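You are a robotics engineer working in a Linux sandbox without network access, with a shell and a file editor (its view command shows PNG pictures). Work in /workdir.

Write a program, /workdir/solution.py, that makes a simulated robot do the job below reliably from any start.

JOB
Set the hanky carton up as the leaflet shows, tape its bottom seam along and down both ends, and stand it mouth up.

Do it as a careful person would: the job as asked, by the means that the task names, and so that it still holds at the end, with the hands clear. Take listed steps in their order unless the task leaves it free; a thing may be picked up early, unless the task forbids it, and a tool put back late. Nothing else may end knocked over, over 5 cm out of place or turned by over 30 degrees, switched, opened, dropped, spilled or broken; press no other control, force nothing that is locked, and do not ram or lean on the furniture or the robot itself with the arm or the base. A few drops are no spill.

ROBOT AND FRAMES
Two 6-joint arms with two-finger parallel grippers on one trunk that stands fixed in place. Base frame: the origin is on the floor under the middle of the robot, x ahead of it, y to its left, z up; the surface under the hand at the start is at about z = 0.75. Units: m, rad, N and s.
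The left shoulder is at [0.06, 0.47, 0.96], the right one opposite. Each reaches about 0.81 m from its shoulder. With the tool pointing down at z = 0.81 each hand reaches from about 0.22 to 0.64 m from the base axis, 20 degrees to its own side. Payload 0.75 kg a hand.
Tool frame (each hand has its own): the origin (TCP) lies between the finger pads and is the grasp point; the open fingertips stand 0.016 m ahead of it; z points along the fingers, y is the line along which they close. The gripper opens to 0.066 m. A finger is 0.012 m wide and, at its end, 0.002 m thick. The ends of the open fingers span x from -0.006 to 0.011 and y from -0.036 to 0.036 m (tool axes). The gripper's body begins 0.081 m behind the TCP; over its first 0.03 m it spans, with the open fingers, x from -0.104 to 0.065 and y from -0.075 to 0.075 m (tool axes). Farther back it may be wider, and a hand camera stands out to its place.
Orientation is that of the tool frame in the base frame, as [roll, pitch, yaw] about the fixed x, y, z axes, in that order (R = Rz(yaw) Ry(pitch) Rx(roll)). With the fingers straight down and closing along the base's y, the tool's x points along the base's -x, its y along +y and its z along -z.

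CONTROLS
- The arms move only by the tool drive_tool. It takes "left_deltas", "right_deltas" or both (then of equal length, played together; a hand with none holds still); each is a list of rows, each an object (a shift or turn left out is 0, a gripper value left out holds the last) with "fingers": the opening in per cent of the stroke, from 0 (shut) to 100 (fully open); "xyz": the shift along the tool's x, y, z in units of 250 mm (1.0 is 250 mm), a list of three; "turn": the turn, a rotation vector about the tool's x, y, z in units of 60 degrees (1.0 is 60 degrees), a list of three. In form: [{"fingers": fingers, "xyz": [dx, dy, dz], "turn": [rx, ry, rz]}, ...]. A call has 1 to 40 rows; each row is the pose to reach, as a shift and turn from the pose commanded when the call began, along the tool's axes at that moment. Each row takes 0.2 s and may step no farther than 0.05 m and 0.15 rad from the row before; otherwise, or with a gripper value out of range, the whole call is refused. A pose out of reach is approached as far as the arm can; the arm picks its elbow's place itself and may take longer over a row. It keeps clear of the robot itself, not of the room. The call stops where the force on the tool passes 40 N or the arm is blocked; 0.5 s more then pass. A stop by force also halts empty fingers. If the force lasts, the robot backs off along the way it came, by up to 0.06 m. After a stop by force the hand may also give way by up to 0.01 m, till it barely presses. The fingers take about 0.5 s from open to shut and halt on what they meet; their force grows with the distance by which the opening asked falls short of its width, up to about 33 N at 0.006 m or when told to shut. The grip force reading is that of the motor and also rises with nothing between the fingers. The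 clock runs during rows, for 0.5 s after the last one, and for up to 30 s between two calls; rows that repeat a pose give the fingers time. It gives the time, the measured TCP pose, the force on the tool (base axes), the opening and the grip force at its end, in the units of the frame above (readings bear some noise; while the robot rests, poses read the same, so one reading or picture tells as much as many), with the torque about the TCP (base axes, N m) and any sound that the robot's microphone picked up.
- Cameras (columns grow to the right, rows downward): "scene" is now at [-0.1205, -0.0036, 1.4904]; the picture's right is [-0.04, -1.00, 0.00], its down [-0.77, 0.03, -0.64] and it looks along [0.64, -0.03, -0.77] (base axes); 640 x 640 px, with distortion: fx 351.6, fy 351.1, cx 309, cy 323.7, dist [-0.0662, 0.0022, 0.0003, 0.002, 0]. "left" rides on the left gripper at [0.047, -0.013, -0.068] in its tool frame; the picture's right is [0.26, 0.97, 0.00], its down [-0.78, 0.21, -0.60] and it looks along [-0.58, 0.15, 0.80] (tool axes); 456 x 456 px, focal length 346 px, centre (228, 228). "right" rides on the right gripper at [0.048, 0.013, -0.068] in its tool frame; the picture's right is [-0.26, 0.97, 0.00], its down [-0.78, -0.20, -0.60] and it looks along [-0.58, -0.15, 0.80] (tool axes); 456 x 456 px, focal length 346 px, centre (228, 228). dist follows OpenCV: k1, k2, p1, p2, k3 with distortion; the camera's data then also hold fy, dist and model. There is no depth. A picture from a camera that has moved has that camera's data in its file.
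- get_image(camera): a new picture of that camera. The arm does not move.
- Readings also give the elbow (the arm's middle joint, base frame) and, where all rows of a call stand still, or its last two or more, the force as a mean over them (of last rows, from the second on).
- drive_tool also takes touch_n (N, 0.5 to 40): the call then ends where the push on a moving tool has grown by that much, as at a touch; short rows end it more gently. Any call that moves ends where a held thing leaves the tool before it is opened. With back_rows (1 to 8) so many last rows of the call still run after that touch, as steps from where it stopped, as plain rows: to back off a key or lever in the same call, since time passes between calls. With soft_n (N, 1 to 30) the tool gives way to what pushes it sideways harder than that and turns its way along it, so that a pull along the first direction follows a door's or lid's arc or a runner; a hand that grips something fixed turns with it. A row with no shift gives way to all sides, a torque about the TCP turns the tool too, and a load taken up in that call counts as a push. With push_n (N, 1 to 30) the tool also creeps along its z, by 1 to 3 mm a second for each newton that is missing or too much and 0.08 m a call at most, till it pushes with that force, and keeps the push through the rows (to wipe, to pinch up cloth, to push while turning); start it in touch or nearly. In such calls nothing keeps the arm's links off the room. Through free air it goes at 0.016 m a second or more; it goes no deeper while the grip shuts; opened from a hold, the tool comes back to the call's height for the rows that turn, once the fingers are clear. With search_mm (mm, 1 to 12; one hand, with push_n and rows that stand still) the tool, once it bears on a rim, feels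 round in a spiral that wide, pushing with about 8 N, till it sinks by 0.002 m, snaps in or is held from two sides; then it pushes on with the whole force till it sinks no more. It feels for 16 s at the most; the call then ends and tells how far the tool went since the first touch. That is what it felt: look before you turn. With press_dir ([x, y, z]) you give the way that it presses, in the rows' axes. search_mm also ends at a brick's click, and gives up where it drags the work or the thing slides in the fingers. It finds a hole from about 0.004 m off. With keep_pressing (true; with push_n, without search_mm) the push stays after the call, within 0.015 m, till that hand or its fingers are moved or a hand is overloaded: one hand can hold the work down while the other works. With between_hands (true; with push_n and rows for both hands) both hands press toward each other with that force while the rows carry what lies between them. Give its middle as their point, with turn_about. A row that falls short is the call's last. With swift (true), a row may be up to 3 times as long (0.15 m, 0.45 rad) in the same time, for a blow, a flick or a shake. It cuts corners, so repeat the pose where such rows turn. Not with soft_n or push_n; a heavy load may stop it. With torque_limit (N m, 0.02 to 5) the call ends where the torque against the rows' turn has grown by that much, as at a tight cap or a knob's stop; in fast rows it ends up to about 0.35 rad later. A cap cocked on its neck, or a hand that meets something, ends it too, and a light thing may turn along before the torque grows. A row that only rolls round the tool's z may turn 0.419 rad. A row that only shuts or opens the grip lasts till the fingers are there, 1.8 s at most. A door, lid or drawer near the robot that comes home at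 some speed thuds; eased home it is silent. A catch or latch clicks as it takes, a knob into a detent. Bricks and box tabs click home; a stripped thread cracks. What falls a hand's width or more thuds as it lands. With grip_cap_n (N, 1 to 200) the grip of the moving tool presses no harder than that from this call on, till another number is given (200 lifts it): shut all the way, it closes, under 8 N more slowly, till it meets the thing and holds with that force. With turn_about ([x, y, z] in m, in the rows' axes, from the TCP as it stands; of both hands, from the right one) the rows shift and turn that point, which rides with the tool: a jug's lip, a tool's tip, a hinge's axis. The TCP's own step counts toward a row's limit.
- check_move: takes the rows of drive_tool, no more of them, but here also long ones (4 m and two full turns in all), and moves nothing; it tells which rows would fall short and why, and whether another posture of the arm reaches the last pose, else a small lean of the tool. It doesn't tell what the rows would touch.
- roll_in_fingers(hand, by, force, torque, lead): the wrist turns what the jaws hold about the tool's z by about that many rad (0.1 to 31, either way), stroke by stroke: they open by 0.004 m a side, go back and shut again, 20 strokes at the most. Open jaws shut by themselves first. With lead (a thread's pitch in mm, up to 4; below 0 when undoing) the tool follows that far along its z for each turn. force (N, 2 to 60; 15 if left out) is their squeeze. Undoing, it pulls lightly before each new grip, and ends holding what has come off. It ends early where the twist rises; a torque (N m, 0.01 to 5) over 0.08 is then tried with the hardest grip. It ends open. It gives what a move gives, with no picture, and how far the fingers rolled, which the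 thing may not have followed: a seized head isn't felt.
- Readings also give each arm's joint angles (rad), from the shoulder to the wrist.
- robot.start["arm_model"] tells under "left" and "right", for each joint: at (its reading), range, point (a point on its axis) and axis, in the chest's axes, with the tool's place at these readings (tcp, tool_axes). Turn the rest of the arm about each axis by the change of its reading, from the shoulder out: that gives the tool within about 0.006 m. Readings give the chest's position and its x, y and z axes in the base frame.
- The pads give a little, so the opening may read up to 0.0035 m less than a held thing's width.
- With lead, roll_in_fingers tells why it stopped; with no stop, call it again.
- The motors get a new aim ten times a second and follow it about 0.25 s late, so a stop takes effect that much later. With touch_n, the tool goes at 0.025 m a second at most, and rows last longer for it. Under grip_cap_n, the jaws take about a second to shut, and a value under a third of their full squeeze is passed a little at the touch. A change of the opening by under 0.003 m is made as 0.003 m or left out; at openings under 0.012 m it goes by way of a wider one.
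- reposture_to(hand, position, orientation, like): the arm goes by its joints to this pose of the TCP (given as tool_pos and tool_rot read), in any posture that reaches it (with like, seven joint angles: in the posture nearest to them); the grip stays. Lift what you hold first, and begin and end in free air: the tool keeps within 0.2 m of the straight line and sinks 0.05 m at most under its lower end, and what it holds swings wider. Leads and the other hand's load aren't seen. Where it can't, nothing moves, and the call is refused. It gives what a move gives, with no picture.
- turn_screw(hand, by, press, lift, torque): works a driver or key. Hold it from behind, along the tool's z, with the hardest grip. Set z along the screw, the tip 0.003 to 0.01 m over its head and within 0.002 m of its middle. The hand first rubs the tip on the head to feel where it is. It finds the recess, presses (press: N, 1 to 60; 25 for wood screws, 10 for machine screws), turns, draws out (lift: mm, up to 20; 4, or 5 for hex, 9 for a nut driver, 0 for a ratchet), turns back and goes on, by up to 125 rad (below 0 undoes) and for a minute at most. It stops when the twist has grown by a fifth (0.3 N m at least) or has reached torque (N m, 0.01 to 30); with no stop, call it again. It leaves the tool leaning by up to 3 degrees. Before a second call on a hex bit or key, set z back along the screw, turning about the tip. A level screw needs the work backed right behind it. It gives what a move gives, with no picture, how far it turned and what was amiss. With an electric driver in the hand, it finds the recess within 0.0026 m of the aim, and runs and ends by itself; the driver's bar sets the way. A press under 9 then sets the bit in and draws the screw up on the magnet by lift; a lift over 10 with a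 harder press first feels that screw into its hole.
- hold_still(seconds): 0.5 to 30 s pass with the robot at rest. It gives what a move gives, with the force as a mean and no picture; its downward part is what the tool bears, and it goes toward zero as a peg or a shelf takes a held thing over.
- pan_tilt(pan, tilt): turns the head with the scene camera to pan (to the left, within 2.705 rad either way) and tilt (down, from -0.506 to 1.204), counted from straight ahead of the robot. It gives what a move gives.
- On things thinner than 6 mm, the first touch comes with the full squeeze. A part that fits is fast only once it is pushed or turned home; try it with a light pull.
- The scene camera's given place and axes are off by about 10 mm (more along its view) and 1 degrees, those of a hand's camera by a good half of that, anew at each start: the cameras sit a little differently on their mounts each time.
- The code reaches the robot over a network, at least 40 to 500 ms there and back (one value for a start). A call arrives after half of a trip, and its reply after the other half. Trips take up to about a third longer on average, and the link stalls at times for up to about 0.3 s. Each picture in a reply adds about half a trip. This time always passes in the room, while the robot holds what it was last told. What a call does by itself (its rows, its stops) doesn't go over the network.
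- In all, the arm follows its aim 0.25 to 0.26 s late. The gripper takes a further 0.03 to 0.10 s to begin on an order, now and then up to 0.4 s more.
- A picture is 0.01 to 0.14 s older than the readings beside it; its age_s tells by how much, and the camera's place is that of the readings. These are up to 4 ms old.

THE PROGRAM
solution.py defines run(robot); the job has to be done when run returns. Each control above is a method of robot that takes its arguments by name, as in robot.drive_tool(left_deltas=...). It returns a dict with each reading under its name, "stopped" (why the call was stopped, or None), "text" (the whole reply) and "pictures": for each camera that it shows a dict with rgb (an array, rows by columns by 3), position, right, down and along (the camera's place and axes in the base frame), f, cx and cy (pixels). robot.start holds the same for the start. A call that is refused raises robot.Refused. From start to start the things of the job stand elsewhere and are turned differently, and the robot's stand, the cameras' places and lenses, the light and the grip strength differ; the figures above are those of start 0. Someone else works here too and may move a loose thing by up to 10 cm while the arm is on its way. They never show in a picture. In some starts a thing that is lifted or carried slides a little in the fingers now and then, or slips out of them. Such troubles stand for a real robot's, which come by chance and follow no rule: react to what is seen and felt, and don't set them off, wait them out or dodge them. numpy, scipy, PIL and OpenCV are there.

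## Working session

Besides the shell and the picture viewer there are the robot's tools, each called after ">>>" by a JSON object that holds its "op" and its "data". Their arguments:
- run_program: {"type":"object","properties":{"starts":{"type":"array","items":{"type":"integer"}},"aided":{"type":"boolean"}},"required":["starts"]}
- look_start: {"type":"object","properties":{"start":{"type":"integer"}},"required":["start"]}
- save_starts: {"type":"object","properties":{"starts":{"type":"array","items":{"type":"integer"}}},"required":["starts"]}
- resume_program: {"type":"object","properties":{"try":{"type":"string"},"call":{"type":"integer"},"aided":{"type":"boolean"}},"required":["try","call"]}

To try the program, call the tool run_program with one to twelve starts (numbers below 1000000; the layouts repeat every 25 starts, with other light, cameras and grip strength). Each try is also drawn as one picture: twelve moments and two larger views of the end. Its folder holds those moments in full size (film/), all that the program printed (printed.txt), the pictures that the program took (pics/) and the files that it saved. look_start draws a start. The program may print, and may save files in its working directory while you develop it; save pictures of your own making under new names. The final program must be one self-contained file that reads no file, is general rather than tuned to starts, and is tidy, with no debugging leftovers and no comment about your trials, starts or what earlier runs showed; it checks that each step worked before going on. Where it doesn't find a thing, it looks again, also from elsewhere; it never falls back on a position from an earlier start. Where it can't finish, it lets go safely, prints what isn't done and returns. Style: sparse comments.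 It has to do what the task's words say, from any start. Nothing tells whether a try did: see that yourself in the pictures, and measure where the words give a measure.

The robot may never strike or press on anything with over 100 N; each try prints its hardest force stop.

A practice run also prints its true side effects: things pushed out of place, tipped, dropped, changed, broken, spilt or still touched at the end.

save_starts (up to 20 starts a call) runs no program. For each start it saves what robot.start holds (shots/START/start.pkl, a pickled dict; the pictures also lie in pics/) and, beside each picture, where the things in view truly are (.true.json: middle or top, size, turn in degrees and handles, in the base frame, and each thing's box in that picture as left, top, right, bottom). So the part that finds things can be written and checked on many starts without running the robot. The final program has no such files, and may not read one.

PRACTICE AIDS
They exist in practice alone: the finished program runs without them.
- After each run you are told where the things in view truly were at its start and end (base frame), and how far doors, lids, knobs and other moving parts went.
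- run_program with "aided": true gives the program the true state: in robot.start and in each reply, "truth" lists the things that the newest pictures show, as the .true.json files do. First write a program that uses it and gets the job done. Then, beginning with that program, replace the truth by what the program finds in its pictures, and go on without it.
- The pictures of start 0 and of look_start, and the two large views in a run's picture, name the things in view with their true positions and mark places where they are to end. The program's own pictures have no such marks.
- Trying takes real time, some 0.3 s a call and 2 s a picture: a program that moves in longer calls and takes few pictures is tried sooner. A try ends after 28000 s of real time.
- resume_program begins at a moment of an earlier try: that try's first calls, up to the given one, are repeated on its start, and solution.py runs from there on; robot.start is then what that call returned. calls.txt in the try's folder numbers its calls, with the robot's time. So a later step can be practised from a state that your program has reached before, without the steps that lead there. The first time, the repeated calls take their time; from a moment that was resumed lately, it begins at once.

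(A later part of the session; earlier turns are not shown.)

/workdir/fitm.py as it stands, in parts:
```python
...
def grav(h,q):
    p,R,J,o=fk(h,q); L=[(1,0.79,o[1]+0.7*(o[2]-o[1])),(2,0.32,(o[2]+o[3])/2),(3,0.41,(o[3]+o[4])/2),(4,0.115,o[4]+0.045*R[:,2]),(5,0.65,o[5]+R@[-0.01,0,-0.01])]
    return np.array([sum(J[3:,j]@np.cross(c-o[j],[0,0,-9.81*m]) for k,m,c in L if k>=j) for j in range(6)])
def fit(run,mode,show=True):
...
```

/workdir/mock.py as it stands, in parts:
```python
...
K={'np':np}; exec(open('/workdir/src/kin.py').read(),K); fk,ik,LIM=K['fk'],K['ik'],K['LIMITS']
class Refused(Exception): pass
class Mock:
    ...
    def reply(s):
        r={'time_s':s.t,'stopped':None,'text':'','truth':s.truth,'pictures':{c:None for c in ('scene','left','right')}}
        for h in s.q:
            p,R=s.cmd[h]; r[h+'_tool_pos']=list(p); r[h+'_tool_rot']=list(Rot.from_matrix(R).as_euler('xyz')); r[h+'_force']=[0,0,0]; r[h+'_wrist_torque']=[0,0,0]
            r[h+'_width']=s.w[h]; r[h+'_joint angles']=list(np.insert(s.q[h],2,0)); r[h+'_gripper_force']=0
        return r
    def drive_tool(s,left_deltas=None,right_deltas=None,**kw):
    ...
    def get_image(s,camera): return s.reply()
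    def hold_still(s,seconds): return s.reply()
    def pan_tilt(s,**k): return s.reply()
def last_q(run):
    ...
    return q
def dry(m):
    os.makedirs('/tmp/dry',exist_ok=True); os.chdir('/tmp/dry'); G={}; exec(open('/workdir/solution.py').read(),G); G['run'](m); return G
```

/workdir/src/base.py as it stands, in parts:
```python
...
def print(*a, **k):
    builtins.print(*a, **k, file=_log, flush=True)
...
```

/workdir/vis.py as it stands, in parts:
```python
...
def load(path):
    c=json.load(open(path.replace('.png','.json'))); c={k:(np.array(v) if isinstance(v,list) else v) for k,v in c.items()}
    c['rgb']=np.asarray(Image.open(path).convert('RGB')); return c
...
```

```bash
mkdir -p /workdir/f && cd /workdir && cat > f/00_head.py <<'EOF'
import itertools

import cv2
import numpy as np
from scipy.optimize import least_squares
from scipy.spatial.transform import Rotation

X, Y, Z = np.eye(3)
HANDS = ('left', 'right')
SIDE = {'left': -1, 'right': 1}
TABLE = 0.75
OPEN = 0.066
TIP = 0.016
SHOULDER = {'left': np.array([0.06, 0.47, 0.96]), 'right': np.array([0.06, -0.47, 0.96])}
LIMITS = np.array([[-3.05, 3.05], [-1.81, 1.22], [0.2, 3.1], [-3.05, 3.05], [-1.83, 2.19], [-3.05, 3.05]])
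CHAIN = ((2, (0, 0, 0)), (1, (0.06, 0, 0.3)), (1, (0, 0, 0.2)), (2, (0, 0, 0.1)), (1, (0, 0, 0.105)), (2, (0, 0, 0.095)))
rad = np.radians
norm = np.linalg.norm


class Trouble(Exception):
    pass


# ---------------------------------------------------------------- geometry

def unit(v):
    return np.asarray(v, float) / norm(v)


def rot(v):
    return cv2.Rodrigues(np.array(v, float))[0]


def rvec(R):
    return Rotation.from_matrix(R).as_rotvec()


def wrap(a):
    return (a + np.pi) % (2 * np.pi) - np.pi


def heading(a):
    return np.array([np.cos(a), np.sin(a), 0])


def frame(z, x):
    z = unit(z)
    x = unit(x - z * (z @ x))
    return np.array([x, np.cross(z, x), z]).T


def fk(hand, q):
    p, R, points, axes = SHOULDER[hand], np.eye(3), [], []
    for (axis, link), angle in zip(CHAIN, q):
        a = Z * SIDE[hand] if axis == 2 else Y
        points.append(p)
        axes.append(R @ a)
        R = R @ rot(a * angle)
        p = p + R @ link
    return p, R, np.cross(axes[:3], p - np.array(points[:3])).T


def postures(hand, p, R):
    """Both wrist solutions for a tool pose, and the reach that is left."""
    s, upper, crook = SIDE[hand], np.hypot(0.06, 0.3), np.arctan2(0.06, 0.3)
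    w = p - 0.2 * R[:, 2] - SHOULDER[hand]
    bend = np.arccos(np.clip((w @ w - upper ** 2 - 0.09) / (0.6 * upper), -1, 1))
    waist = np.arctan2(w[1], w[0])
    lift = np.arctan2(np.hypot(w[0], w[1]), w[2]) - np.arctan2(0.3 * np.sin(bend), upper + 0.3 * np.cos(bend)) - crook
    M = (rot(Z * waist) @ rot(Y * (lift + bend + crook))).T @ R
    a, b, c = s * np.arctan2(M[1, 2], M[0, 2]), np.arccos(np.clip(M[2, 2], -1, 1)), s * np.arctan2(M[2, 1], -M[2, 0])
    arm = [s * waist, lift, bend + crook]
    return np.array([arm + [a, b, c], arm + [wrap(a + np.pi), -b, wrap(c + np.pi)]]), upper + 0.3 - norm(w)


def ik(hand, p, R, near):
    return min(postures(hand, p, R)[0], key=lambda q: np.abs(wrap(q - near))[3:] @ [3, 1, 1])


def allowed(q, margin=0.08):
    return np.all(q > LIMITS[:, 0] + margin) and np.all(q < LIMITS[:, 1] - margin)


def between(a, b, step=0.04, turn=0.12):
    shift, spin = b[0] - a[0], rvec(b[1] @ a[1].T)
    n = int(max(1, np.ceil(norm(shift) / step), np.ceil(norm(spin) / turn)))
    return [(a[0] + shift * k / n, rot(spin * k / n) @ a[1]) for k in range(1, n + 1)]


# ---------------------------------------------------------------- cameras

class View:
    """A picture with its camera; R's columns are right, down and along."""

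    def __init__(self, data, name, q=None):
        self.name, self.q, self.rgb = name, q, np.asarray(data['rgb'], np.uint8)
        self.K = np.array([[data['f'], 0, data['cx'] - 0.5], [0, data.get('fy', data['f']), data['cy'] - 0.5], [0, 0, 1]])
        self.dist = np.array(data.get('dist', np.zeros(5)), float)
        self.p = self.told_p = np.array(data['position'], float)
        self.R = self.told_R = Rotation.from_matrix(np.array([data[k] for k in ('right', 'down', 'along')]).T).as_matrix()

    def correct(self, error):
        p, R = self.told_p, self.told_R
        if self.q is not None:
            p0, R0, _ = fk(self.name, self.q)
            p1, R1, _ = fk(self.name, self.q + error[6:])
            p, R = p1 + R1 @ R0.T @ (p - p0), R1 @ R0.T @ R
        self.p, self.R = p + R @ error[:3], R @ rot(error[3:6])
        return self

    def local_rays(self, uv):
        xy = cv2.undistortPoints(np.array(uv, float).reshape(-1, 1, 2), self.K, self.dist)[:, 0]
        rays = np.c_[xy, np.ones(len(xy))]
        return rays / norm(rays, axis=1, keepdims=True)

    def project(self, points):
        d = (np.asarray(points) - self.p) @ self.R
        depth = np.maximum(d[..., 2], 0.4 * norm(d, axis=-1))
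        x, y = d[..., 0] / depth, d[..., 1] / depth
        k1, k2, p1, p2, k3 = self.dist
        r = x * x + y * y
        s = 1 + r * (k1 + r * (k2 + r * k3))
        x, y = x * s + 2 * p1 * x * y + p2 * (r + 2 * x * x), y * s + p1 * (r + 2 * y * y) + 2 * p2 * x * y
        uv = np.stack([self.K[0, 0] * x + self.K[0, 2], self.K[1, 1] * y + self.K[1, 2]], -1)
        return np.where((depth == d[..., 2])[..., None], uv, -1e4)


def finger_mask(views):
    """True where a hand's own open fingers don't hide the room."""
    bright = np.percentile([v.rgb.max(2) for v in views], 75, axis=0)
    return cv2.erode((bright > 0.62 * np.median(bright)).astype(np.uint8), np.ones((15, 15)))


def features(view, mask):
    grey = cv2.GaussianBlur(cv2.cvtColor(view.rgb, cv2.COLOR_RGB2GRAY), (0, 0), 0.6)
    grey = np.clip(grey * (200 / np.percentile(grey, 95)), 0, 255).astype(np.uint8)
    points, codes = cv2.SIFT_create(1500, contrastThreshold=0.015).detectAndCompute(grey, mask)
    if len(points) < 20:
        return None
    return view.local_rays(np.array([k.pt for k in points]) - 0.25), np.sqrt(codes / codes.sum(1, keepdims=True))


def fit_errors(views):
    """Joint offsets and camera mount errors that make all views of the room agree."""
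    masks = {h: finger_mask([v for v in views if v.name == h]) for h in HANDS}
    found = [features(v, masks.get(v.name)) for v in views]
    pairs = []
    for i, j in itertools.combinations([k for k, f in enumerate(found) if f], 2):
        if views[i].name == views[j].name == 'scene':
            continue
        likeness = found[i][1] @ found[j][1].T
        second, best = np.sqrt(np.maximum(2 - 2 * np.partition(likeness, -2, axis=1)[:, -2:], 0)).T
        k = np.flatnonzero(best < 0.75 * second)
        a, b = found[i][0][k], found[j][0][likeness.argmax(1)[k]]
        if len(k) < 14:
            continue
        _, good = cv2.findEssentialMat(a[:, :2] / a[:, 2:], b[:, :2] / b[:, 2:], np.eye(3), cv2.RANSAC, 0.999, 0.003)
        if good is not None and np.count_nonzero(good) >= 12:
            pairs.append((i, j, a[good.ravel() > 0], b[good.ravel() > 0]))
    mount = [0.005] * 3 + [0.008] * 3
    spread = np.r_[np.tile(mount + [0.025, 0.004, 0.004, 0.06, 0.035, 0.04], 2), [0.012] * 3 + [0.02] * 3]
    split = lambda x: {'left': x[:12], 'right': x[12:24], 'scene': x[24:]}

    def misses(x):
        errors, out = split(x), []
        for v in views:
            v.correct(errors[v.name])
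        for i, j, a, b in pairs:
            a, b, t = a @ views[i].R.T, b @ views[j].R.T, unit(views[j].p - views[i].p)
            across = np.cross(t, a)
            out.append(350 * (across * b).sum(1) / np.sqrt((across ** 2).sum(1) + 1 - (b @ t) ** 2 + 1e-6))
        return np.concatenate(out)

    if not pairs:
        return None
    x = np.zeros(30)
    for scale in (20, 12, 7, 4, 2, 1.2, 0.8, 0.6, 0.5, 0.5, 0.5, 0.5):
        e = misses(x)
        J = np.array([misses(x + d) - e for d in 1e-6 * np.eye(30)]).T / 1e-6
        weighted = J.T / (1 + (e / scale) ** 2) / (2 * scale) ** 2
        H = weighted @ J + np.diag(spread ** -2)
        x = x - np.linalg.solve(H, weighted @ e + x / spread ** 2)
    doubt = np.sqrt(np.diag(np.linalg.inv(H)))
    return split(x), split(doubt), np.median(np.abs(misses(x)))
EOF
cat > t.py <<'EOF'
import pickle,time,sys
G={}; exec(open('f/00_head.py').read(),G); import numpy as np
np.set_printoptions(precision=2,suppress=True,linewidth=170)
import fitm
for run in ('018_start6','018_start3'):
    data=pickle.load(open(f'runs/{run}/cal.pkl','rb'))[0]
    V=[G['View'](d[3],d[0],None if d[1] is None else np.delete(d[1],2)) for d in data]
    x=fitm.fit(run,0,False)[2]; ref={'left':x[7:13],'right':x[19:25]}
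    H={h:[v for v in V if v.name==h] for h in ('left','right','scene')}
    for a in (0,8,16):
        t=time.time(); E,D,med=G['fit_errors'](H['left'][a:a+8]+H['right'][a:a+8]+H['scene'][:1]); out=[]
        for h in ref:
            e=[np.linalg.norm(G['fk'](h,v.q+E[h][6:])[0]-G['fk'](h,v.q+ref[h])[0])*1000 for v in H[h]]; out+=[np.mean(e),np.max(e)]
        print(run,a,f'{time.time()-t:.1f}s med {med:.2f}','tcp diff',np.array(out),'scene',E['scene'][:3]*1000,np.degrees(E['scene'][3:]),'sd',D['scene'][:3]*1000,np.degrees(D['left'][6:]))
EOF
python3 t.py
```

```text
018_start6 mode 0 rms [0.55 0.62 0.58 0.61 0.49 0.58] fk err 0.0012
018_start6 0 9.9s med 0.30 tcp diff [3.53 4.57 4.1  5.21] scene [ 1.9   1.34 -8.91] [ 1.07 -0.82  1.07] sd [8.64 7.13 3.78] [0.04 0.05 0.04 0.01 0.02 0.45]
018_start6 8 11.0s med 0.29 tcp diff [2.34 2.89 1.55 1.97] scene [-1.02  2.01 -6.15] [ 1.09 -0.49  1.41] sd [6.78 3.72 3.34] [0.04 0.06 0.05 0.02 0.01 0.45]
018_start6 16 8.9s med 0.21 tcp diff [2.73 3.58 1.79 2.41] scene [ 2.71 -0.43 -6.38] [ 1.02 -0.69  1.15] sd [6.14 5.65 4.18] [0.04 0.1  0.06 0.03 0.03 0.45]
018_start3 mode 0 rms [0.67 0.45 0.57 0.83 0.57 0.34] fk err 0.0012
018_start3 0 10.2s med 0.21 tcp diff [1.93 2.44 1.83 2.11] scene [  3.97  -2.55 -10.88] [ 0.39 -1.    0.25] sd [6.72 6.38 3.61] [0.05 0.08 0.06 0.02 0.01 0.45]
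018_start3 8 9.0s med 0.19 tcp diff [ 9.7  12.97  3.26  4.94] scene [  1.05   1.86 -12.74] [ 0.42 -1.1   0.05] sd [2.99 3.61 2.99] [0.16 0.07 0.06 0.05 0.02 0.45]
018_start3 16 10.2s med 0.20 tcp diff [1.62 2.32 2.54 3.75] scene [ -3.18  -1.72 -10.2 ] [ 0.18 -0.61  0.2 ] sd [4.4  4.33 2.44] [0.05 0.11 0.1  0.01 0.04 0.45]
```

```bash
cd /workdir && python3 - <<'EOF'
s=open('f/00_head.py').read()
i=s.index('def fit_errors')
s=s[:i]+'''def tracks(views):
    """Spots seen in several views: for each sighting its view, its spot and its ray."""
    masks = {h: finger_mask([v for v in views if v.name == h]) for h in HANDS}
    found = [features(v, masks.get(v.name)) for v in views]
    first = np.cumsum([0] + [len(rays) for rays, _ in found])
    links = [np.zeros((2, 0), int)]
    for i, j in itertools.combinations([k for k, f in enumerate(found) if len(f[0]) > 20], 2):
        likeness = found[i][1] @ found[j][1].T
        second, best = np.sqrt(np.maximum(2 - 2 * np.partition(likeness, -2, axis=1)[:, -2:], 0)).T
        a = np.flatnonzero(best < 0.75 * second)
        b = likeness.argmax(1)[a]
        if len(a) >= 12:
            u, w = found[i][0][a], found[j][0][b]
            _, good = cv2.findEssentialMat(u[:, :2] / u[:, 2:], w[:, :2] / w[:, 2:], np.eye(3), cv2.RANSAC, 0.999, 0.003)
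            if good is not None and np.count_nonzero(good) >= 10:
                links.append(np.array([a + first[i], b + first[j]])[:, good.ravel() > 0])
    links = np.hstack(links)
    spot = connected_components(coo_matrix((np.ones(links.shape[1]), links), (first[-1],) * 2), directed=False)[1]
    view = np.repeat(np.arange(len(views)), np.diff(first))
    _, which, count = np.unique(spot * len(views) + view, return_inverse=True, return_counts=True)
    keep = count[which] == 1
    keep &= np.bincount(spot, keep)[spot] >= 3
    return view[keep], np.unique(spot[keep], return_inverse=True)[1], np.vstack([f[0] for f in found])[keep]


def fit_errors(views):
    """Joint offsets and camera mount errors that make all views of the room agree."""
    view, spot, local = tracks(views)
    gather = coo_matrix((np.ones(len(spot)), (spot, np.arange(len(spot))))).tocsr()
    mount = [0.005] * 3 + [0.008] * 3
    spread = np.r_[np.tile(mount + [0.025, 0.002, 0.002, 0.06, 0.035, 0.04], 2), [0.01] * 3 + [0.02] * 3]
    split = lambda x: {'left': x[:12], 'right': x[12:24], 'scene': x[24:]}

    def misses(x, weight):
        for v in views:
            v.correct(split(x)[v.name])
        eyes = np.array([v.p for v in views])[view]
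        rays = np.einsum('nij,nj->ni', np.array([v.R for v in views])[view], local)
        M = (np.eye(3) - rays[:, :, None] * rays[:, None]) * weight[:, None, None]
        A = (gather @ M.reshape(-1, 9)).reshape(-1, 3, 3) + 1e-9 * np.eye(3)
        d = np.linalg.solve(A, (gather @ np.einsum('nij,nj->ni', M, eyes))[..., None])[spot, :, 0] - eyes
        far = np.maximum((d * rays).sum(1), 0.01)
        return 350 * np.cross(rays, d) / far[:, None], far

    x, weight = np.zeros(30), np.ones(len(spot))
    for scale in np.maximum(25 * 0.72 ** np.arange(18), 0.6):
        for _ in range(2):
            e, far = misses(x, weight)
            trust = (far > 0.08) / (1 + (e ** 2).sum(1) / scale ** 2) + 1e-6
            weight = trust / np.maximum(far, 0.08) ** 2
        e = misses(x, weight)[0].ravel()
        J = np.array([misses(x + d, weight)[0].ravel() - e for d in 1e-6 * np.eye(30)]).T / 1e-6
        weighted = J.T * np.repeat(trust, 3) / (2 * scale) ** 2
        H = weighted @ J + np.diag(spread ** -2)
        x = x - np.linalg.solve(H, weighted @ e + x / spread ** 2)
    agree = np.bincount(view, norm(misses(x, weight)[0], axis=1) < 1, len(views))
    return split(x), agree, split(np.sqrt(np.diag(np.linalg.inv(H))))
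'''
s=s.replace("""    if len(points) < 20:
        return None
""","""    if len(points) < 2:
        return np.zeros((0, 3)), None
""").replace("from scipy.spatial","from scipy.sparse import coo_matrix\nfrom scipy.sparse.csgraph import connected_components\nfrom scipy.spatial")
open('f/00_head.py','w').write(s)
t=open('t.py').read().replace("E,D,med=","E,ag,D=").replace("med {med:.2f}","agree {ag.astype(int)[[0,3,8,12,-1]]}").replace(",np.degrees(D['left'][6:]))",")")
open('t.py','w').write(t)
EOF
python3 t.py
```

```text
018_start6 mode 0 rms [0.55 0.62 0.58 0.61 0.49 0.58] fk err 0.0012
018_start6 0 10.2s agree [210 154  77 230 109] tcp diff [2.12 3.09 1.73 2.24] scene [ 0.28 -1.75 -6.4 ] [ 1.01 -0.55  1.14] sd [6.84 6.57 4.63]
018_start6 8 9.7s agree [123 233 126 232  98] tcp diff [1.68 2.33 1.04 1.34] scene [ 1.3  -1.96 -4.98] [ 0.97 -0.54  1.26] sd [7.22 7.53 4.88]
018_start6 16 9.2s agree [145  82 204 206 111] tcp diff [2.02 2.74 1.59 2.08] scene [ 0.6  -1.6  -4.44] [ 1.   -0.58  1.17] sd [6.22 6.8  4.71]
018_start3 mode 0 rms [0.67 0.45 0.57 0.83 0.57 0.34] fk err 0.0012
018_start3 0 10.1s agree [108 151  45 281  92] tcp diff [1.98 2.4  2.18 3.09] scene [  1.02   2.44 -11.29] [ 0.58 -0.81  0.59] sd [6.87 5.86 3.91]
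018_start3 8 7.9s agree [131 110  36 162  87] tcp diff [2.79 3.62 2.46 3.74] scene [11.55 19.31  1.05] [ 1.39 -1.67  1.13] sd [5.26 4.91 4.15]
018_start3 16 8.1s agree [ 98 130 311 365  91] tcp diff [1.29 1.9  1.53 2.03] scene [ -0.5    2.09 -11.04] [ 0.45 -0.76  0.42] sd [6.28 5.84 3.44]
```

```bash
cd /workdir && cat > design.py <<'EOF'
exec(open('f/00_head.py').read())
np.set_printoptions(precision=2,suppress=True,linewidth=170)
rng=np.random.default_rng(0)
def cam(h):
    s=-SIDE[h]; u,_,vt=np.linalg.svd(np.array([[0.26*s,0.97,0],[-0.78,0.21*s,-0.6],[-0.58,0.15*s,0.8]]).T); return np.array([0.0475,-0.013*s,-0.068]),u@vt
e1=heading(rad(-73)); n=-np.cross(Z,e1); up=unit(0.265*Z-0.193*n); nrm=np.cross(e1,up); nrm*=np.sign(nrm@n)
scenes=[]
for L,c in (([0.796,0.104,0.883],[0.45,-0.03,0.762]),([0.715,-0.043,0.883],[0.47,-0.23,0.762]),([0.69,0.05,0.883],[0.40,-0.05,0.762])):
    pts=np.r_[np.array(L)+rng.uniform(-0.19,0.19,(40,1))*e1+rng.uniform(-0.14,0.14,(40,1))*up,np.array(c)+rng.uniform(-0.04,0.04,(8,3))*[1,1,0]]
    scenes.append((pts,np.r_[[nrm]*40,[Z]*8]))
def pr(h,q,x,pts):
    o,C=cam(h); p,R,_=fk(h,q+x[6:12]); P=p+R@o+R@C@x[:3]; Q=R@C@rot(x[3:6]); pts=(pts-[0.6,0,0.85])@rot(x[12:15]).T*(1+x[18])+[0.6,0,0.85]+x[15:18]; d=(pts-P)@Q
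    return 346*d[:,:2]/d[:,2:],d,P
def info(h,q):
    out=[]
    for pts,N in scenes:
        uv,d,P=pr(h,q,np.zeros(19),pts); ok=(d[:,2]>0.1)&(abs(uv[:,0])<130+70*(uv[:,1]>40))&(abs(uv[:,1])<215)&(((P-pts)*N).sum(1)/norm(P-pts,axis=1)>0.55)
        if ok.sum()<14: return None
        J=np.array([(pr(h,q,e,pts[ok])[0]-uv[ok]).ravel() for e in 1e-6*np.eye(19)]).T/1e-6; I=J.T@J/1.5**2
        F=np.zeros((31,31)); k=np.r_[np.arange(12)+12*(h=='right'),24+np.arange(7)]; F[np.ix_(k,k)]=I; out.append(F)
    return np.array(out)
cands={h:[] for h in HANDS}
for h in HANDS:
    while len(cands[h])<250:
        q=np.round(rng.uniform([0.1,-1.0,0.9,-1.3,0.3,-2.6],[1.3,0.9,2.5,2.3,1.7,2.6]),1); p,R,_=fk(h,q); w=p-0.2*R[:,2]
        if 0.25<p[0]<0.45 and 0.1<-SIDE[h]*p[1]<0.42 and 0.93<p[2]<1.2 and w[2]>0.95 and -SIDE[h]*w[1]>0.16 and w[0]>0.15:
            I=info(h,q)
            if I is not None: cands[h].append((q,I))
mount=[0.005]*3+[0.008]*3; prior=np.diag(np.r_[np.tile(mount+[0.025,0.002,0.002,0.06,0.035,0.04],2),[1]*7]**-2.)
W=np.zeros((31,31))
for h in HANDS:
    for q in ([0.5,0.3,1.7,1.2,0.9,-1.8],[0.65,0.55,1.2,0.5,1.0,-1],[1.1,0.6,2.1,0.45,-1.2,-1.7],[0.3,0.9,1.6,1.7,1.45,-2.5]):
        q=np.array(q); J=np.zeros((3,31)); J[:,6+12*(h=='right'):12+12*(h=='right')]=np.array([fk(h,q+e)[0]-fk(h,q)[0] for e in 1e-6*np.eye(6)]).T/1e-6; W+=J.T@J/8
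cost=lambda F:np.sqrt(np.trace(np.linalg.inv(F+prior)@W,axis1=1,axis2=2).mean())*1000
sel={h:list(range(8)) for h in HANDS}
tot=lambda:sum(cands[h][i][1] for h in HANDS for i in sel[h])
print(cost(tot()))
for it in range(3):
    for h in HANDS:
        for k in range(8):
            rest=tot()-cands[h][sel[h][k]][1]; sel[h][k]=min((i for i in range(250) if i==sel[h][k] or i not in sel[h]),key=lambda i:cost(rest+cands[h][i][1]))
    print(cost(tot()))
for h in HANDS:
    for q in sorted((cands[h][i][0] for i in sel[h]),key=lambda q:q[3]-0.3*q[5]): print(h,list(map(float,q)),fk(h,q)[0])
EOF
time python3 design.py
```

```text
1.2336322689548558
0.7599734457924745
0.7308866906641238
0.7267607295873374
left [0.8, -0.4, 2.3, -0.9, 0.4, 0.6] [0.37 0.24 1.06]
left [0.9, 0.1, 1.4, -1.0, 1.6, -0.2] [0.43 0.27 1.17]
left [1.2, -0.1, 2.0, -1.1, 1.2, -0.9] [0.34 0.2  1.06]
left [1.0, -0.0, 1.6, -0.9, 0.9, -1.9] [0.42 0.13 1.15]
left [0.5, -0.8, 2.3, -0.5, 0.4, -2.4] [0.35 0.35 1.18]
left [0.4, 0.3, 1.4, 0.6, 1.4, 0.3] [0.44 0.19 1.02]
left [0.8, -0.1, 2.2, 1.0, 0.5, 0.1] [0.29 0.12 0.98]
left [0.2, 0.0, 1.4, 0.9, 1.7, -0.4] [0.37 0.25 1.19]
right [1.1, -0.4, 2.2, -0.4, 0.6, 1.4] [ 0.27 -0.16  1.05]
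right [0.9, -0.0, 2.1, -0.3, 0.6, 1.0] [ 0.34 -0.17  0.93]
right [1.0, 0.0, 1.8, -1.1, 0.9, -1.9] [ 0.42 -0.16  1.09]
right [0.2, -0.9, 2.4, 0.0, 0.4, -1.6] [ 0.35 -0.41  1.15]
right [0.3, 0.4, 1.3, 0.6, 1.6, -0.6] [ 0.45 -0.23  1.01]
right [0.1, 0.2, 2.5, 2.1, 1.2, 0.4] [ 0.4  -0.27  0.95]
right [0.7, -0.1, 2.3, 2.1, 0.7, -0.8] [ 0.32 -0.11  1.05]
right [0.5, 0.4, 2.0, 2.3, 1.4, -0.4] [ 0.42 -0.1   1.06]
real	0m15.788s
user	0m15.808s
sys	0m0.100s
```

```bash
cd /workdir && cat > t.py <<'EOF'
exec(open('f/00_head.py').read())
import pickle,fitm
np.set_printoptions(precision=1,suppress=True,linewidth=170)
for run in ('018_start6','018_start3','018_start11'):
    rec=pickle.load(open(f'runs/{run}/rec.pkl','rb'))
    for h in HANDS:
        R=[r for r in rec if r[0]==h]; E=[];S=[];T=[]; prev=None; spoiled=False
        for r in R:
            q=np.delete(r[6],2); qc=ik(h,r[1],r[2],q); qm=ik(h,r[4],r[5],q)
            if prev is not None and not r[3] and abs(q[4])>0.4: E.append(wrap(qm-qc)); S.append(np.where(abs(qc-prev)>0.08,np.sign(qc-prev),0)); T.append(fitm.grav(h,q))
            prev=qc
        E,S,T=map(np.array,(E,S,T)); out=[]
        for j in range(6):
            k=S[:,j]!=0; A=np.c_[S[k,j],np.ones(k.sum())]; c=np.linalg.lstsq(A,E[k,j],rcond=None)[0]; out.append(f'{c[0]*1000:5.1f} {c[1]*1000:5.1f} ±{np.std(E[k,j]-A@c)*1000:4.1f}')
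        print(run[4:],h[0],' | '.join(out))
EOF
python3 t.py
```

```text
start6 l -21.0  20.1 ±99.7 | -11.8   2.9 ±30.2 | -18.7  -8.5 ±65.8 |  63.9 -64.7 ±308.8 | -63.0 -57.7 ±305.8 |  17.7  19.0 ±73.3
start6 r   0.2   0.9 ± 2.3 |  -4.4  -2.8 ± 7.3 |  -8.0   3.1 ± 4.0 |  -0.7   2.6 ± 5.3 |  -2.9   0.8 ± 4.8 |  -2.2  -0.7 ± 8.6
start3 l  -8.1   4.4 ±29.1 | -35.1 -27.6 ±120.2 | -50.1  49.1 ±153.0 | -16.1  22.3 ±64.3 | -43.6 -43.1 ±194.3 | -55.6 -61.2 ±237.8
start3 r -156.5 -75.4 ±364.0 | -27.7 -180.3 ±276.1 | -53.8 130.6 ±195.9 | -28.5 563.8 ±607.0 | -27.3  16.4 ±111.4 | -59.2  29.5 ±302.8
start11 l -13.3 -13.7 ±52.1 | -17.4   6.6 ±33.7 | -10.9  -5.0 ±27.9 | -30.1 -20.7 ±103.0 | -23.3  21.5 ±77.7 | -75.4 -75.8 ±297.7
start11 r -22.6  24.7 ±81.7 | -31.0 -20.3 ±91.6 | -30.5 -11.3 ±72.9 | -74.8 -71.2 ±226.7 | -68.1 -64.9 ±231.5 | -43.7 -40.2 ±139.2
```

```bash
cd /workdir && cat > t.py <<'EOF'
exec(open('f/00_head.py').read())
import pickle,fitm
np.set_printoptions(precision=2,suppress=True,linewidth=170)
rec=pickle.load(open(f'runs/018_start6/rec.pkl','rb')); prev=None
for r in [r for r in rec if r[0]=='left'][:20]:
    q=np.delete(r[6],2); qc=ik('left',r[1],r[2],q); qm=ik('left',r[4],r[5],q)
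    if prev is not None: print(r[3],(qc-prev),(wrap(qm-qc)*1000).round().astype(int),((r[4]-r[1])*1000).round().astype(int))
    prev=qc
EOF
python3 t.py; grep '!!' runs/018_start6/log.txt
```

```text
False [-0.06 -0.78  0.13 -0.62  1.35 -1.53] [ 4 -4  2  2  3  5] [-1  0  0]
False [-0.32  0.68 -0.86  0.85  0.37 -0.58] [ -6  -7  15   6 -12  -9] [-1  2 -1]
False [ 0.65  0.1  -0.05 -0.6   0.36  0.58] [ -2 -16  24   0 -14   3] [-2  4 -1]
False [-0.29 -0.5   0.27  0.42  0.   -0.22] [ 8 -1  3 -9 -6 11] [ 0 -1  0]
False [-0.55  0.11  0.56  1.24 -0.38 -0.62] [  3 -10  -5  -2   5  -1] [ 0 -1  4]
False [ 0.52  0.34 -0.99 -1.18  0.22  1.19] [ 2 -7  7 -2 -3  1] [-2  1  1]
False [-0.51 -0.28  0.98  2.04 -0.23 -0.22] [-5  4 -3 -3 11  5] [1 0 1]
False [-0.26  0.74 -1.1  -0.87  0.78 -0.04] [-3 -2  7 10  1 -2] [0 1 1]
False [ 0.63 -0.22  0.85 -0.99 -2.41 -2.93] [ -2 -10  -9   3  11   5] [2 0 6]
False [ 0.37 -0.41  0.01  1.99 -0.15  0.03] [10  9 11 -8 -4  6] [-3  0 -5]
False [-1.06  0.   -0.01 -1.1   2.24  2.12] [  1  -9  17  13  -6 -12] [-3 -1 -1]
False [ 0.59  0.47  0.12  1.25 -0.24  0.71] [  0 -11   5  -5  -1  -2] [-2  0  3]
False [-0.57 -0.24  0.3  -0.5   0.15 -1.52] [ 3 10 -4  5  9  3] [ 1 -1  0]
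False [ 0.6   0.32 -0.28 -1.5  -2.63 -1.43] [ 4 -6  6  5  4 12] [-2  0  0]
False [-0.5  -0.87 -0.1   0.57  2.67  2.46] [ -6  -6  14   7   3 -16] [-3  0 -2]
False [ 0.28  0.16  0.14  0.57 -0.7  -0.18] [ -8 -16   5   5  14  -5] [-2  1  5]
False [0.1  0.3  0.04 0.42 0.43 0.53] [ -5 -10  -7  -8  -2   1] [2 1 4]
False [ 0.42 -0.14 -0.39  0.71 -1.67  1.8 ] [  0 -11  11  -4   2   4] [-2  2  0]
False [-0.53  0.66 -0.47 -1.36  2.08 -1.54] [-2 -5  8  6  0  0] [-1  1  1]
   !! ["right hand out of reach, approached as far as the arm can: row 7 (row 7: the arm can't tak"]
```

```bash
cd /workdir && cat > f/10_rig.py <<'EOF'


# ---------------------------------------------------------------- the robot

SURVEY = {'left': [[0.4, 0.3, 1.4, 0.6, 1.4, 0.3], [0.8, -0.1, 2.2, 1.0, 0.5, 0.1], [0.8, -0.4, 2.3, -0.9, 0.4, 0.6],
                   [0.9, 0.1, 1.4, -1.0, 1.6, -0.2], [1.2, -0.1, 2.0, -1.1, 1.2, -0.9], [1.0, 0.0, 1.6, -0.9, 0.9, -1.9],
                   [0.5, -0.8, 2.3, -0.5, 0.4, -2.4], [0.2, 0.0, 1.4, 0.9, 1.7, -0.4]],
          'right': [[1.1, -0.4, 2.2, -0.4, 0.6, 1.4], [0.9, -0.05, 2.1, -0.3, 0.6, 1.0], [1.0, 0.0, 1.8, -1.1, 0.9, -1.9],
                    [0.2, -0.9, 2.4, 0.0, 0.4, -1.6], [0.3, 0.4, 1.3, 0.6, 1.6, -0.6], [0.7, -0.1, 2.3, 2.1, 0.7, -0.8],
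                    [0.5, 0.4, 2.0, 2.3, 1.4, -0.4], [0.1, 0.2, 2.5, 2.1, 1.2, 0.4]]}
PARKED = np.array([0.15, -0.05, 1.45, 0.3, 1.5, 0.0])


def displaced(hand, pose, q, offsets):
    p0, R0, _ = fk(hand, q)
    p1, R1, _ = fk(hand, q + offsets)
    return pose[0] + p1 - p0, R1 @ R0.T @ pose[1]


def thinned(hand, path):
    """Tool poses along a fine joint path, one for each row."""
    poses, out, last = [fk(hand, q)[:2] for q in path], [], 0
    for k in range(1, len(path) - 1):
        a, b = poses[last], poses[k + 1]
        if norm(b[0] - a[0]) > 0.04 or norm(rvec(b[1] @ a[1].T)) > 0.13 or np.abs(path[k + 1] - path[last]).max() > 0.18:
            out.append(poses[k])
            last = k
    return out + poses[-1:]


class Rig:
    """Both arms, moved and read in true base coordinates."""

    def __init__(self, robot):
        self.robot, self.reply = robot, robot.start
        self.error = {'left': np.zeros(12), 'right': np.zeros(12), 'scene': np.zeros(6)}
        self.sent = {h: self.told(h) for h in HANDS}
        self.aim = {h: self.pose(h) for h in HANDS}
        self.trim = {h: np.zeros(3) for h in HANDS}

    def told(self, hand):
        return np.array(self.reply[hand + '_tool_pos']), Rotation.from_euler('xyz', self.reply[hand + '_tool_rot']).as_matrix()

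    def told_joints(self, hand):
        return np.delete(self.reply[hand + '_joint angles'], 2)

    def joints(self, hand):
        return self.told_joints(hand) + self.error[hand][6:]

    def pose(self, hand):
        return displaced(hand, self.told(hand), self.told_joints(hand), self.error[hand][6:])

    def force(self, hand):
        return np.array(self.reply[hand + '_force'])

    def width(self, hand):
        return self.reply[hand + '_width']

    def look(self, camera):
        data = self.robot.get_image(camera=camera)['pictures'][camera]
        return View(data, camera, self.told_joints(camera) if camera in HANDS else None).correct(self.error[camera])

    def wait(self, seconds):
        self.reply = self.robot.hold_still(seconds=seconds)

    def drive(self, paths, grip=None, **options):
        """Plays a list of poses for each hand; False if the arms did not get through it."""
        n, told = max(map(len, paths.values())), {}
        for h, path in paths.items():
            q, told[h] = self.joints(h), [self.sent[h]]
            for p, R in path + path[-1:] * (n - len(path)):
                q = ik(h, p + self.trim[h], R, q)
                told[h].append(displaced(h, (p + self.trim[h], R), q, -self.error[h][6:]))
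        rows = {h: [] for h in paths}
        for k in range(n):
            parts = max(len(between(*told[h][k:k + 2], 0.048, 0.145)) for h in paths)
            for h in paths:
                rows[h] += between(*told[h][k:k + 2], n=parts)
        for k in range(0, len(next(iter(rows.values()))), 40):
            if not self.send({h: r[k:k + 40] for h, r in rows.items()}, grip, options):
                for h in paths:
                    self.aim[h], self.trim[h] = self.pose(h), self.sent[h][0] - self.told(h)[0]
                return False
        self.aim.update({h: path[-1] for h, path in paths.items()})
        return True

    def send(self, rows, grip, options):
        deltas = {}
        for h, poses in rows.items():
            p0, R0 = self.sent[h]
            width = grip.get(h) if isinstance(grip, dict) else grip
            fingers = {} if width is None else {'fingers': float(np.clip(100 * width / OPEN, 0, 100))}
            deltas[h + '_deltas'] = [{'xyz': ((p - p0) @ R0 / 0.25).tolist(), 'turn': (rvec(R0.T @ R) / rad(60)).tolist(), **fingers}
                                     for p, R in poses]
        self.reply = self.robot.drive_tool(**deltas, **options)
        short = 'out of reach' in self.reply['text']
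        for h, poses in rows.items():
            if not short and not self.reply['stopped']:
                self.sent[h] = poses[-1]
            elif 'touch_n' in options and not short:
                line = [s for a, b in zip([self.sent[h]] + poses, poses) for s in between(a, b, 0.001)]
                self.sent[h] = min(line, key=lambda s: norm(s[0] - self.told(h)[0]))
            else:
                self.sent[h] = self.told(h)
        return not short and not self.reply['stopped']

    def move(self, ways, grip=None, step=0.04, passes=0, slack=0.05, **options):
        """Straight moves through the given poses, the hands in step; the soft joints' lag is trimmed out, up to slack."""
        ways = {h: [self.aim[h]] + (w if isinstance(w, list) else [w]) for h, w in ways.items()}
        paths = {h: [] for h in ways}
        for k in range(max(map(len, ways.values())) - 1):
            legs = {h: (w[min(k, len(w) - 1)], w[min(k + 1, len(w) - 1)]) for h, w in ways.items()}
            n = max(len(between(*leg, step)) for leg in legs.values())
            for h, leg in legs.items():
                paths[h] += between(*leg, n=n)
        while self.drive(paths, grip, **options):
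            lag = {h: self.aim[h][0] - self.pose(h)[0] for h in ways}
            for h in ways:
                trim = self.trim[h] + 0.7 * lag[h]
                self.trim[h] = trim * min(1, slack / (norm(trim) + 1e-9))
            passes -= 1
            if passes < 0 or max(map(norm, lag.values())) < 0.002:
                return True
            paths = {h: [self.aim[h]] for h in ways}
        return False

    def by(self, hand, shift):
        return self.aim[hand][0] + shift, self.aim[hand][1]

    def relax(self, *hands):
        for h in hands:
            self.aim[h], self.trim[h] = self.pose(h), np.zeros(3)

    def grip(self, hand, width, **options):
        self.reply = self.robot.drive_tool(**{hand + '_deltas': [{'fingers': 100 * width / OPEN}]}, **options)
        return self.width(hand)

    def posture(self, hand, pose, bend=None):
        """The joints for a pose that are nearest to the present ones; bend picks the wrist's side."""
        now = self.joints(hand)
        return min(postures(hand, *pose)[0], key=lambda q: np.abs(q - now)[3:] @ [2.5, 1, 0.7] + 20 * (not allowed(q))
                   + 10 * (bend is not None and bend * q[4] < 0))

    def swing(self, goals, grip=None, via=None):
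        """Free moves to postures or poses: the wrist goes by its joints, the tool along a line through the via points."""
        paths, ends = {}, {}
        for h, goal in goals.items():
            start = ik(h, *self.aim[h], self.joints(h))
            ends[h] = self.posture(h, goal) if isinstance(goal, tuple) else np.array(goal, float)
            line = np.array([self.aim[h][0], *(via or {}).get(h, []), fk(h, ends[h])[0]])
            gone = np.r_[0, np.cumsum(norm(np.diff(line, axis=0), axis=1) + 1e-6)]
            q, fine = start, [start]
            for t in np.linspace(0, 1, 161)[1:-1]:
                q = np.r_[q[:3], (start + t * (ends[h] - start))[3:]]
                for _ in range(2):
                    p, _, J = fk(h, q)
                    q[:3] += J.T @ np.linalg.solve(J @ J.T + 1e-4 * np.eye(3), [np.interp(t * gone[-1], gone, c) for c in line.T] - p)
                fine.append(q)
            paths[h], self.trim[h] = thinned(h, fine + [ends[h]]), np.zeros(3)
        self.drive(paths, grip)
        if self.reply['stopped']:
            raise Trouble('an arm met something on its way')
        for h, q in ends.items():
            if np.abs(self.joints(h) - q).max() > 0.6 or norm(self.pose(h)[0] - paths[h][-1][0]) > 0.04:
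                self.reposture(h, q)

    def reposture(self, hand, q):
        told = q - self.error[hand][6:]
        p, R, _ = fk(hand, told)
        self.reply = self.robot.reposture_to(hand=hand, position=p.tolist(), like=np.insert(told, 2, 0).tolist(),
                                             orientation=Rotation.from_matrix(R).as_euler('xyz').tolist())
        self.sent[hand], self.aim[hand], self.trim[hand] = (p, R), fk(hand, q)[:2], np.zeros(3)

    def park(self, *hands):
        self.swing({h: PARKED for h in hands}, via={h: [np.r_[self.aim[h][0][:2], max(1.06, self.aim[h][0][2])]] for h in hands})

    def calibrate(self):
        self.reply = self.robot.pan_tilt(pan=-0.1, tilt=0.9)
        views = []
        for left, right in zip(*SURVEY.values()):
            self.swing({'left': left, 'right': right}, OPEN)
            views += [self.look(h) for h in HANDS]
        self.park(*HANDS)
        views.append(self.look('scene'))
        self.error, agree, doubt = fit_errors(views)
        self.relax(*HANDS)
        return views
EOF
python3 - <<'EOF'
s=open('/workdir/f/00_head.py').read()
s=s.replace("def between(a, b, step=0.04, turn=0.12):","def between(a, b, step=0.04, turn=0.12, n=None):").replace("    n = int(max(1, np.ceil(norm(shift)","    n = n or int(max(1, np.ceil(norm(shift)")
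open('/workdir/f/00_head.py','w').write(s)
EOF
cat > f/dev.py <<'EOF'


import pickle, builtins, sys
np.set_printoptions(precision=3, suppress=True, linewidth=200)
_log = open('log.txt', 'w'); TRUTH = {}; SNAP = {}; VIEWS = []; RIG = [None]; QUIET = [False]; NOTE = {}
def log(*a): builtins.print(*a, file=_log, flush=True)
def mm(v): return '[' + ' '.join(f'{x*1000:.0f}' for x in v) + ']'
class Spy:
    def __init__(s, robot, n): s.r = robot; s.n = n; s.start = robot.start; s.Refused = robot.Refused; s.note(robot.start)
    def note(s, r):
        for t in r.get('truth', None) or []: TRUTH[t['name']] = t
    def __getattr__(s, name):
        def call(**k):
            g = RIG[0]
            if g: SNAP[s.n] = pickle.dumps((g.error, g.sent, g.aim, g.trim, NOTE, TRUTH))
            s.n += 1; r = getattr(s.r, name)(**k); s.note(r)
            extra = [l for l in r['text'].split('\n') if not l.startswith(('time_s', 'left_', 'right_', 'chest', 'head')) and 'joints allow' not in l and 'stops so far' not in l]
            if name != 'get_image' and (extra or r['stopped']): log('  !!', s.n, name, ' | '.join(e[:60 if 'touch_n' in k else 260] for e in extra))
            return r
        return call
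def angles():
    d = {n.replace('hanky carton ', '').replace('bottom', 'B').replace('top', 'T').replace(' flap', '').replace(' ', ''): t['now'] for n, t in TRUTH.items() if 'hanky' in n and 'now' in t}
    t = TRUTH.get('hanky carton')
    if not t: return ''
    return f"W={d.get('leftwall',0):.0f} " + ' '.join(f'{k[0]+k[-1]}={d[k]:.0f}' for k in sorted(d, key=lambda k: k[-1] + k[0]) if abs(d[k]) > 2 and 'wall' not in k) + f" {mm(t['centre'])} {t['yaw']:.0f}/{t['tilt']}"
def state(g, hands, tag):
    if not QUIET[0]: log(g.robot.n, f"{g.reply['time_s']:.0f}s", tag, *[f"{h[0]}{mm(g.pose(h)[0])} e{mm(g.pose(h)[0]-g.aim[h][0])} F{mm(g.force(h)/1000)}" + (f' w{g.width(h)*1000:.0f}' if tag != 'm' else '') for h in hands], angles())
def _wrap(name, hands, tag):
    f = getattr(Rig, name)
    def w(g, *a, **k):
        r = f(g, *a, **k); state(g, hands(a), tag); return r
    setattr(Rig, name, w)
_wrap('move', lambda a: a[0], 'm'); _wrap('swing', lambda a: a[0], 'sw'); _wrap('grip', lambda a: a[:1], 'g'); _wrap('wait', lambda a: [], 'wait')
_look = Rig.look
def look(g, cam):
    v = _look(g, cam); VIEWS.append((g.robot.n, dict(v.__dict__), dict(TRUTH), {h: (g.pose(h), g.width(h)) for h in HANDS})); return v
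Rig.look = look
_init = Rig.__init__
def init(g, robot):
    _init(g, Spy(robot, RESUME[0] if RESUME else 0)); RIG[0] = g
    if RESUME:
        g.error, g.sent, g.aim, g.trim, n, t = pickle.loads(RESUME[1]); NOTE.update(n); TRUTH.update({**t, **TRUTH})
Rig.__init__ = init
def true_box():
    t = TRUTH['hanky carton']; u = heading(rad(t['yaw']))
    return (np.array(t['centre']) + TRUTH['hanky carton back wall']['centre']) / 2, u, np.cross(Z, u)
def run(robot):
    try: main(robot)
    finally:
        g = RIG[0]; SNAP[g.robot.n] = pickle.dumps((g.error, g.sent, g.aim, g.trim, NOTE, TRUTH))
        pickle.dump(SNAP, open('snap.pkl', 'wb')); pickle.dump(VIEWS, open('views.pkl', 'wb'))
EOF
cat > build.py <<'EOF'
import sys,glob,pickle,py_compile
# build.py main.py [try call]
src=''.join(open(f).read() for f in sorted(glob.glob('f/[0-8]*.py')))
res=None
if len(sys.argv)>2:
    res=(int(sys.argv[3]),pickle.load(open(glob.glob(f'runs/{sys.argv[2]}*')[0]+'/snap.pkl','rb'))[int(sys.argv[3])])
open('solution.py','w').write(src+f'\nRESUME={res!r}\n'+open('f/dev.py').read()+'\n'+open(sys.argv[1]).read()); py_compile.compile('solution.py',doraise=True)
EOF
mkdir -p m; cat > f/50_open.py <<'EOF'


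# ---------------------------------------------------------------- opening the tube

LONG, SHORT, HIGH, FLAP = 0.21, 0.14, 0.11, 0.07


def tool(tip, R, point=(0, 0, TIP)):
    return tip - R @ point, R


def diagonal(angle):
    return np.sqrt(LONG ** 2 + SHORT ** 2 + 2 * LONG * SHORT * np.cos(angle))


def squeeze_open(rig, centre, u):
    """Squeezes the two folds together until the tube is bent past square, so that it springs back to square."""
    edge = (-0.006, 0, 0.013)

    def hands(span, height, tilts):
        return {h: tool(centre + SIDE[h] * u * span / 2 + Z * z, frame(-Z - SIDE[h] * u * np.tan(rad(t)), SIDE[h] * u), edge)
                for h, z, t in zip(HANDS, height, tilts)}

    def span():
        ends = [p + R @ edge for p, R in map(rig.pose, HANDS)]
        return norm(ends[1] - ends[0])

    rig.swing(hands(0.39, (0.06, 0.06), (11, 11)), OPEN)
    rig.move(hands(0.39, (0.025, 0.025), (11, 11)), passes=1)
    rig.look('scene')
    rig.move(hands(0.38, (0.004, 0.005), (11, 11)), step=0.01, passes=2)
    rig.move(hands(0.355, (0.004, 0.005), (11, 11)), step=0.01, passes=1)
    for _ in range(3):
        rig.move(hands(0.33, (0.004, 0.005), (11, 11)), step=0.005, slack=0.09)
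    for z in (0.02, 0.045):
        rig.move(hands(0.335, (z, z + 0.01), (11, 14)), step=0.006, slack=0.09)
    rig.look('scene')
    for _ in range(24):
        now = span()
        goal = max(now - 0.03, 0.14)
        angle = np.arccos(np.clip((goal ** 2 - LONG ** 2 - SHORT ** 2) / (2 * LONG * SHORT), -1, 1))
        depth = LONG * SHORT * np.sin(angle) / goal
        opened = np.clip((0.34 - now) / 0.17, 0, 1)
        rig.move(hands(goal, (max(0.045, depth - 0.015 * opened), depth + 0.015), (11 + 37 * opened, 14 + 14 * opened)), step=0.006, slack=0.09)
        log('span', span())
        if span() < 0.158:
            break
    rig.look('scene')
    for span_, z in ((0.19, (0.105, 0.14)), (0.22, (0.075, 0.125)), (0.25, (0.06, 0.12)), (0.29, (0.06, 0.12))):
        rig.move(hands(span_, z, (48, 28)), step=0.008, slack=0.09)
    rig.relax(*HANDS)
    rig.move({h: rig.by(h, SIDE[h] * 0.05 * u + 0.04 * Z) for h in HANDS})
EOF
cat > m/a.py <<'EOF'
def main(robot):
    g=Rig(robot); QUIET[0]=True; g.calibrate(); QUIET[0]=False
    log({k:(mm(e[:3]),np.degrees(e[3:]).round(1)) for k,e in g.error.items()})
    g.look('scene')
    t=TRUTH['hanky carton']; u=heading(rad(t['yaw'])); c=np.array(t['centre'])+0.07*u; c[2]=TABLE
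    squeeze_open(g,c,u)
    g.park(*HANDS); g.look('scene'); g.wait(2)
EOF
python3 build.py m/a.py; python3 - <<'EOF'
s=open('/workdir/mock.py').read()
s=s.replace("'pictures':{c:None for c in ('scene','left','right')}","'pictures':PICS").replace("class Refused","PICS=pickle.load(open('/workdir/shots/6/start.pkl','rb'))['pictures']\nclass Refused")
s=s.replace("    def pan_tilt","    def reposture_to(s,hand,position,orientation,like):\n        print('REPOSTURE',s.n,hand); s.q[hand]=np.delete(like,2); s.cmd[hand]=fk(hand,s.q[hand])[:2]; return s.reply()\n    def pan_tilt")
s=s.replace("G['run'](m); return G","G['fit_errors']=lambda v:(G['RIG'][0].error,0,0); G.update(patch(G) if patch else {}); G['run'](m); return G").replace("def dry(m):","def dry(m,patch=None):")
s+='''
def from_start(n):
    st=pickle.load(open(f'/workdir/shots/{n}/start.pkl','rb')); tr=json.load(open(glob.glob(f'/workdir/shots/{n}/pics/*scene*.true.json')[0]))
    return Mock({h:np.delete(st[h+'_joint angles'],2) for h in ('left','right')},tr if isinstance(tr,list) else tr['things'])
'''
open('/workdir/mock.py','w').write(s)
EOF
python3 -c "
from mock import *
dry(from_start(6))"; tail -25 /tmp/dry/log.txt | cut -c1-120 | grep -v span
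```

```text
43 50s m l[472 127 880] e[-0 0 0] F[0 0 0] r[443 -110 905] e[0 0 0] F[0 0 0] W=2  [466 77 751] -97/0
  !! 44 drive_tool 
44 51s m l[470 114 883] e[-0 0 -0] F[0 0 0] r[445 -97 911] e[0 -0 0] F[0 0 0] W=2  [466 77 751] -97/0
  !! 45 drive_tool 
45 52s m l[469 100 882] e[0 0 0] F[0 0 0] r[446 -83 914] e[0 0 0] F[0 0 0] W=2  [466 77 751] -97/0
  !! 46 drive_tool 
46 53s m l[468 91 878] e[0 -0 0] F[0 0 0] r[448 -73 913] e[-0 -0 0] F[0 0 0] W=2  [466 77 751] -97/0
  !! 48 drive_tool 
48 55s m l[471 115 859] e[-0 0 0] F[0 0 0] r[445 -98 899] e[0 0 0] F[0 0 0] W=2  [466 77 751] -97/0
  !! 49 drive_tool 
49 56s m l[473 130 829] e[0 -0 0] F[0 0 0] r[443 -113 884] e[-0 0 -0] F[0 0 0] W=2  [466 77 751] -97/0
  !! 50 drive_tool 
50 57s m l[474 145 814] e[-0 0 0] F[0 0 0] r[441 -128 879] e[0 0 0] F[0 0 0] W=2  [466 77 751] -97/0
  !! 51 drive_tool 
51 58s m l[477 165 814] e[0 -0 -0] F[0 0 0] r[438 -148 879] e[0 0 0] F[0 0 0] W=2  [466 77 751] -97/0
  !! 52 drive_tool 
52 59s m l[483 215 854] e[-0 -0 0] F[0 0 0] r[432 -197 919] e[-0 0 0] F[0 0 0] W=2  [466 77 751] -97/0
  !! 53 drive_tool 
53 63s sw l[434 354 1128] e[-0 -0 0] F[0 0 0] w66 r[434 -354 1128] e[-0 0 -0] F[0 0 0] w66 W=2  [466 77 751] -97/0
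  !! 55 hold_still 
55 63s wait W=2  [466 77 751] -97/0
```

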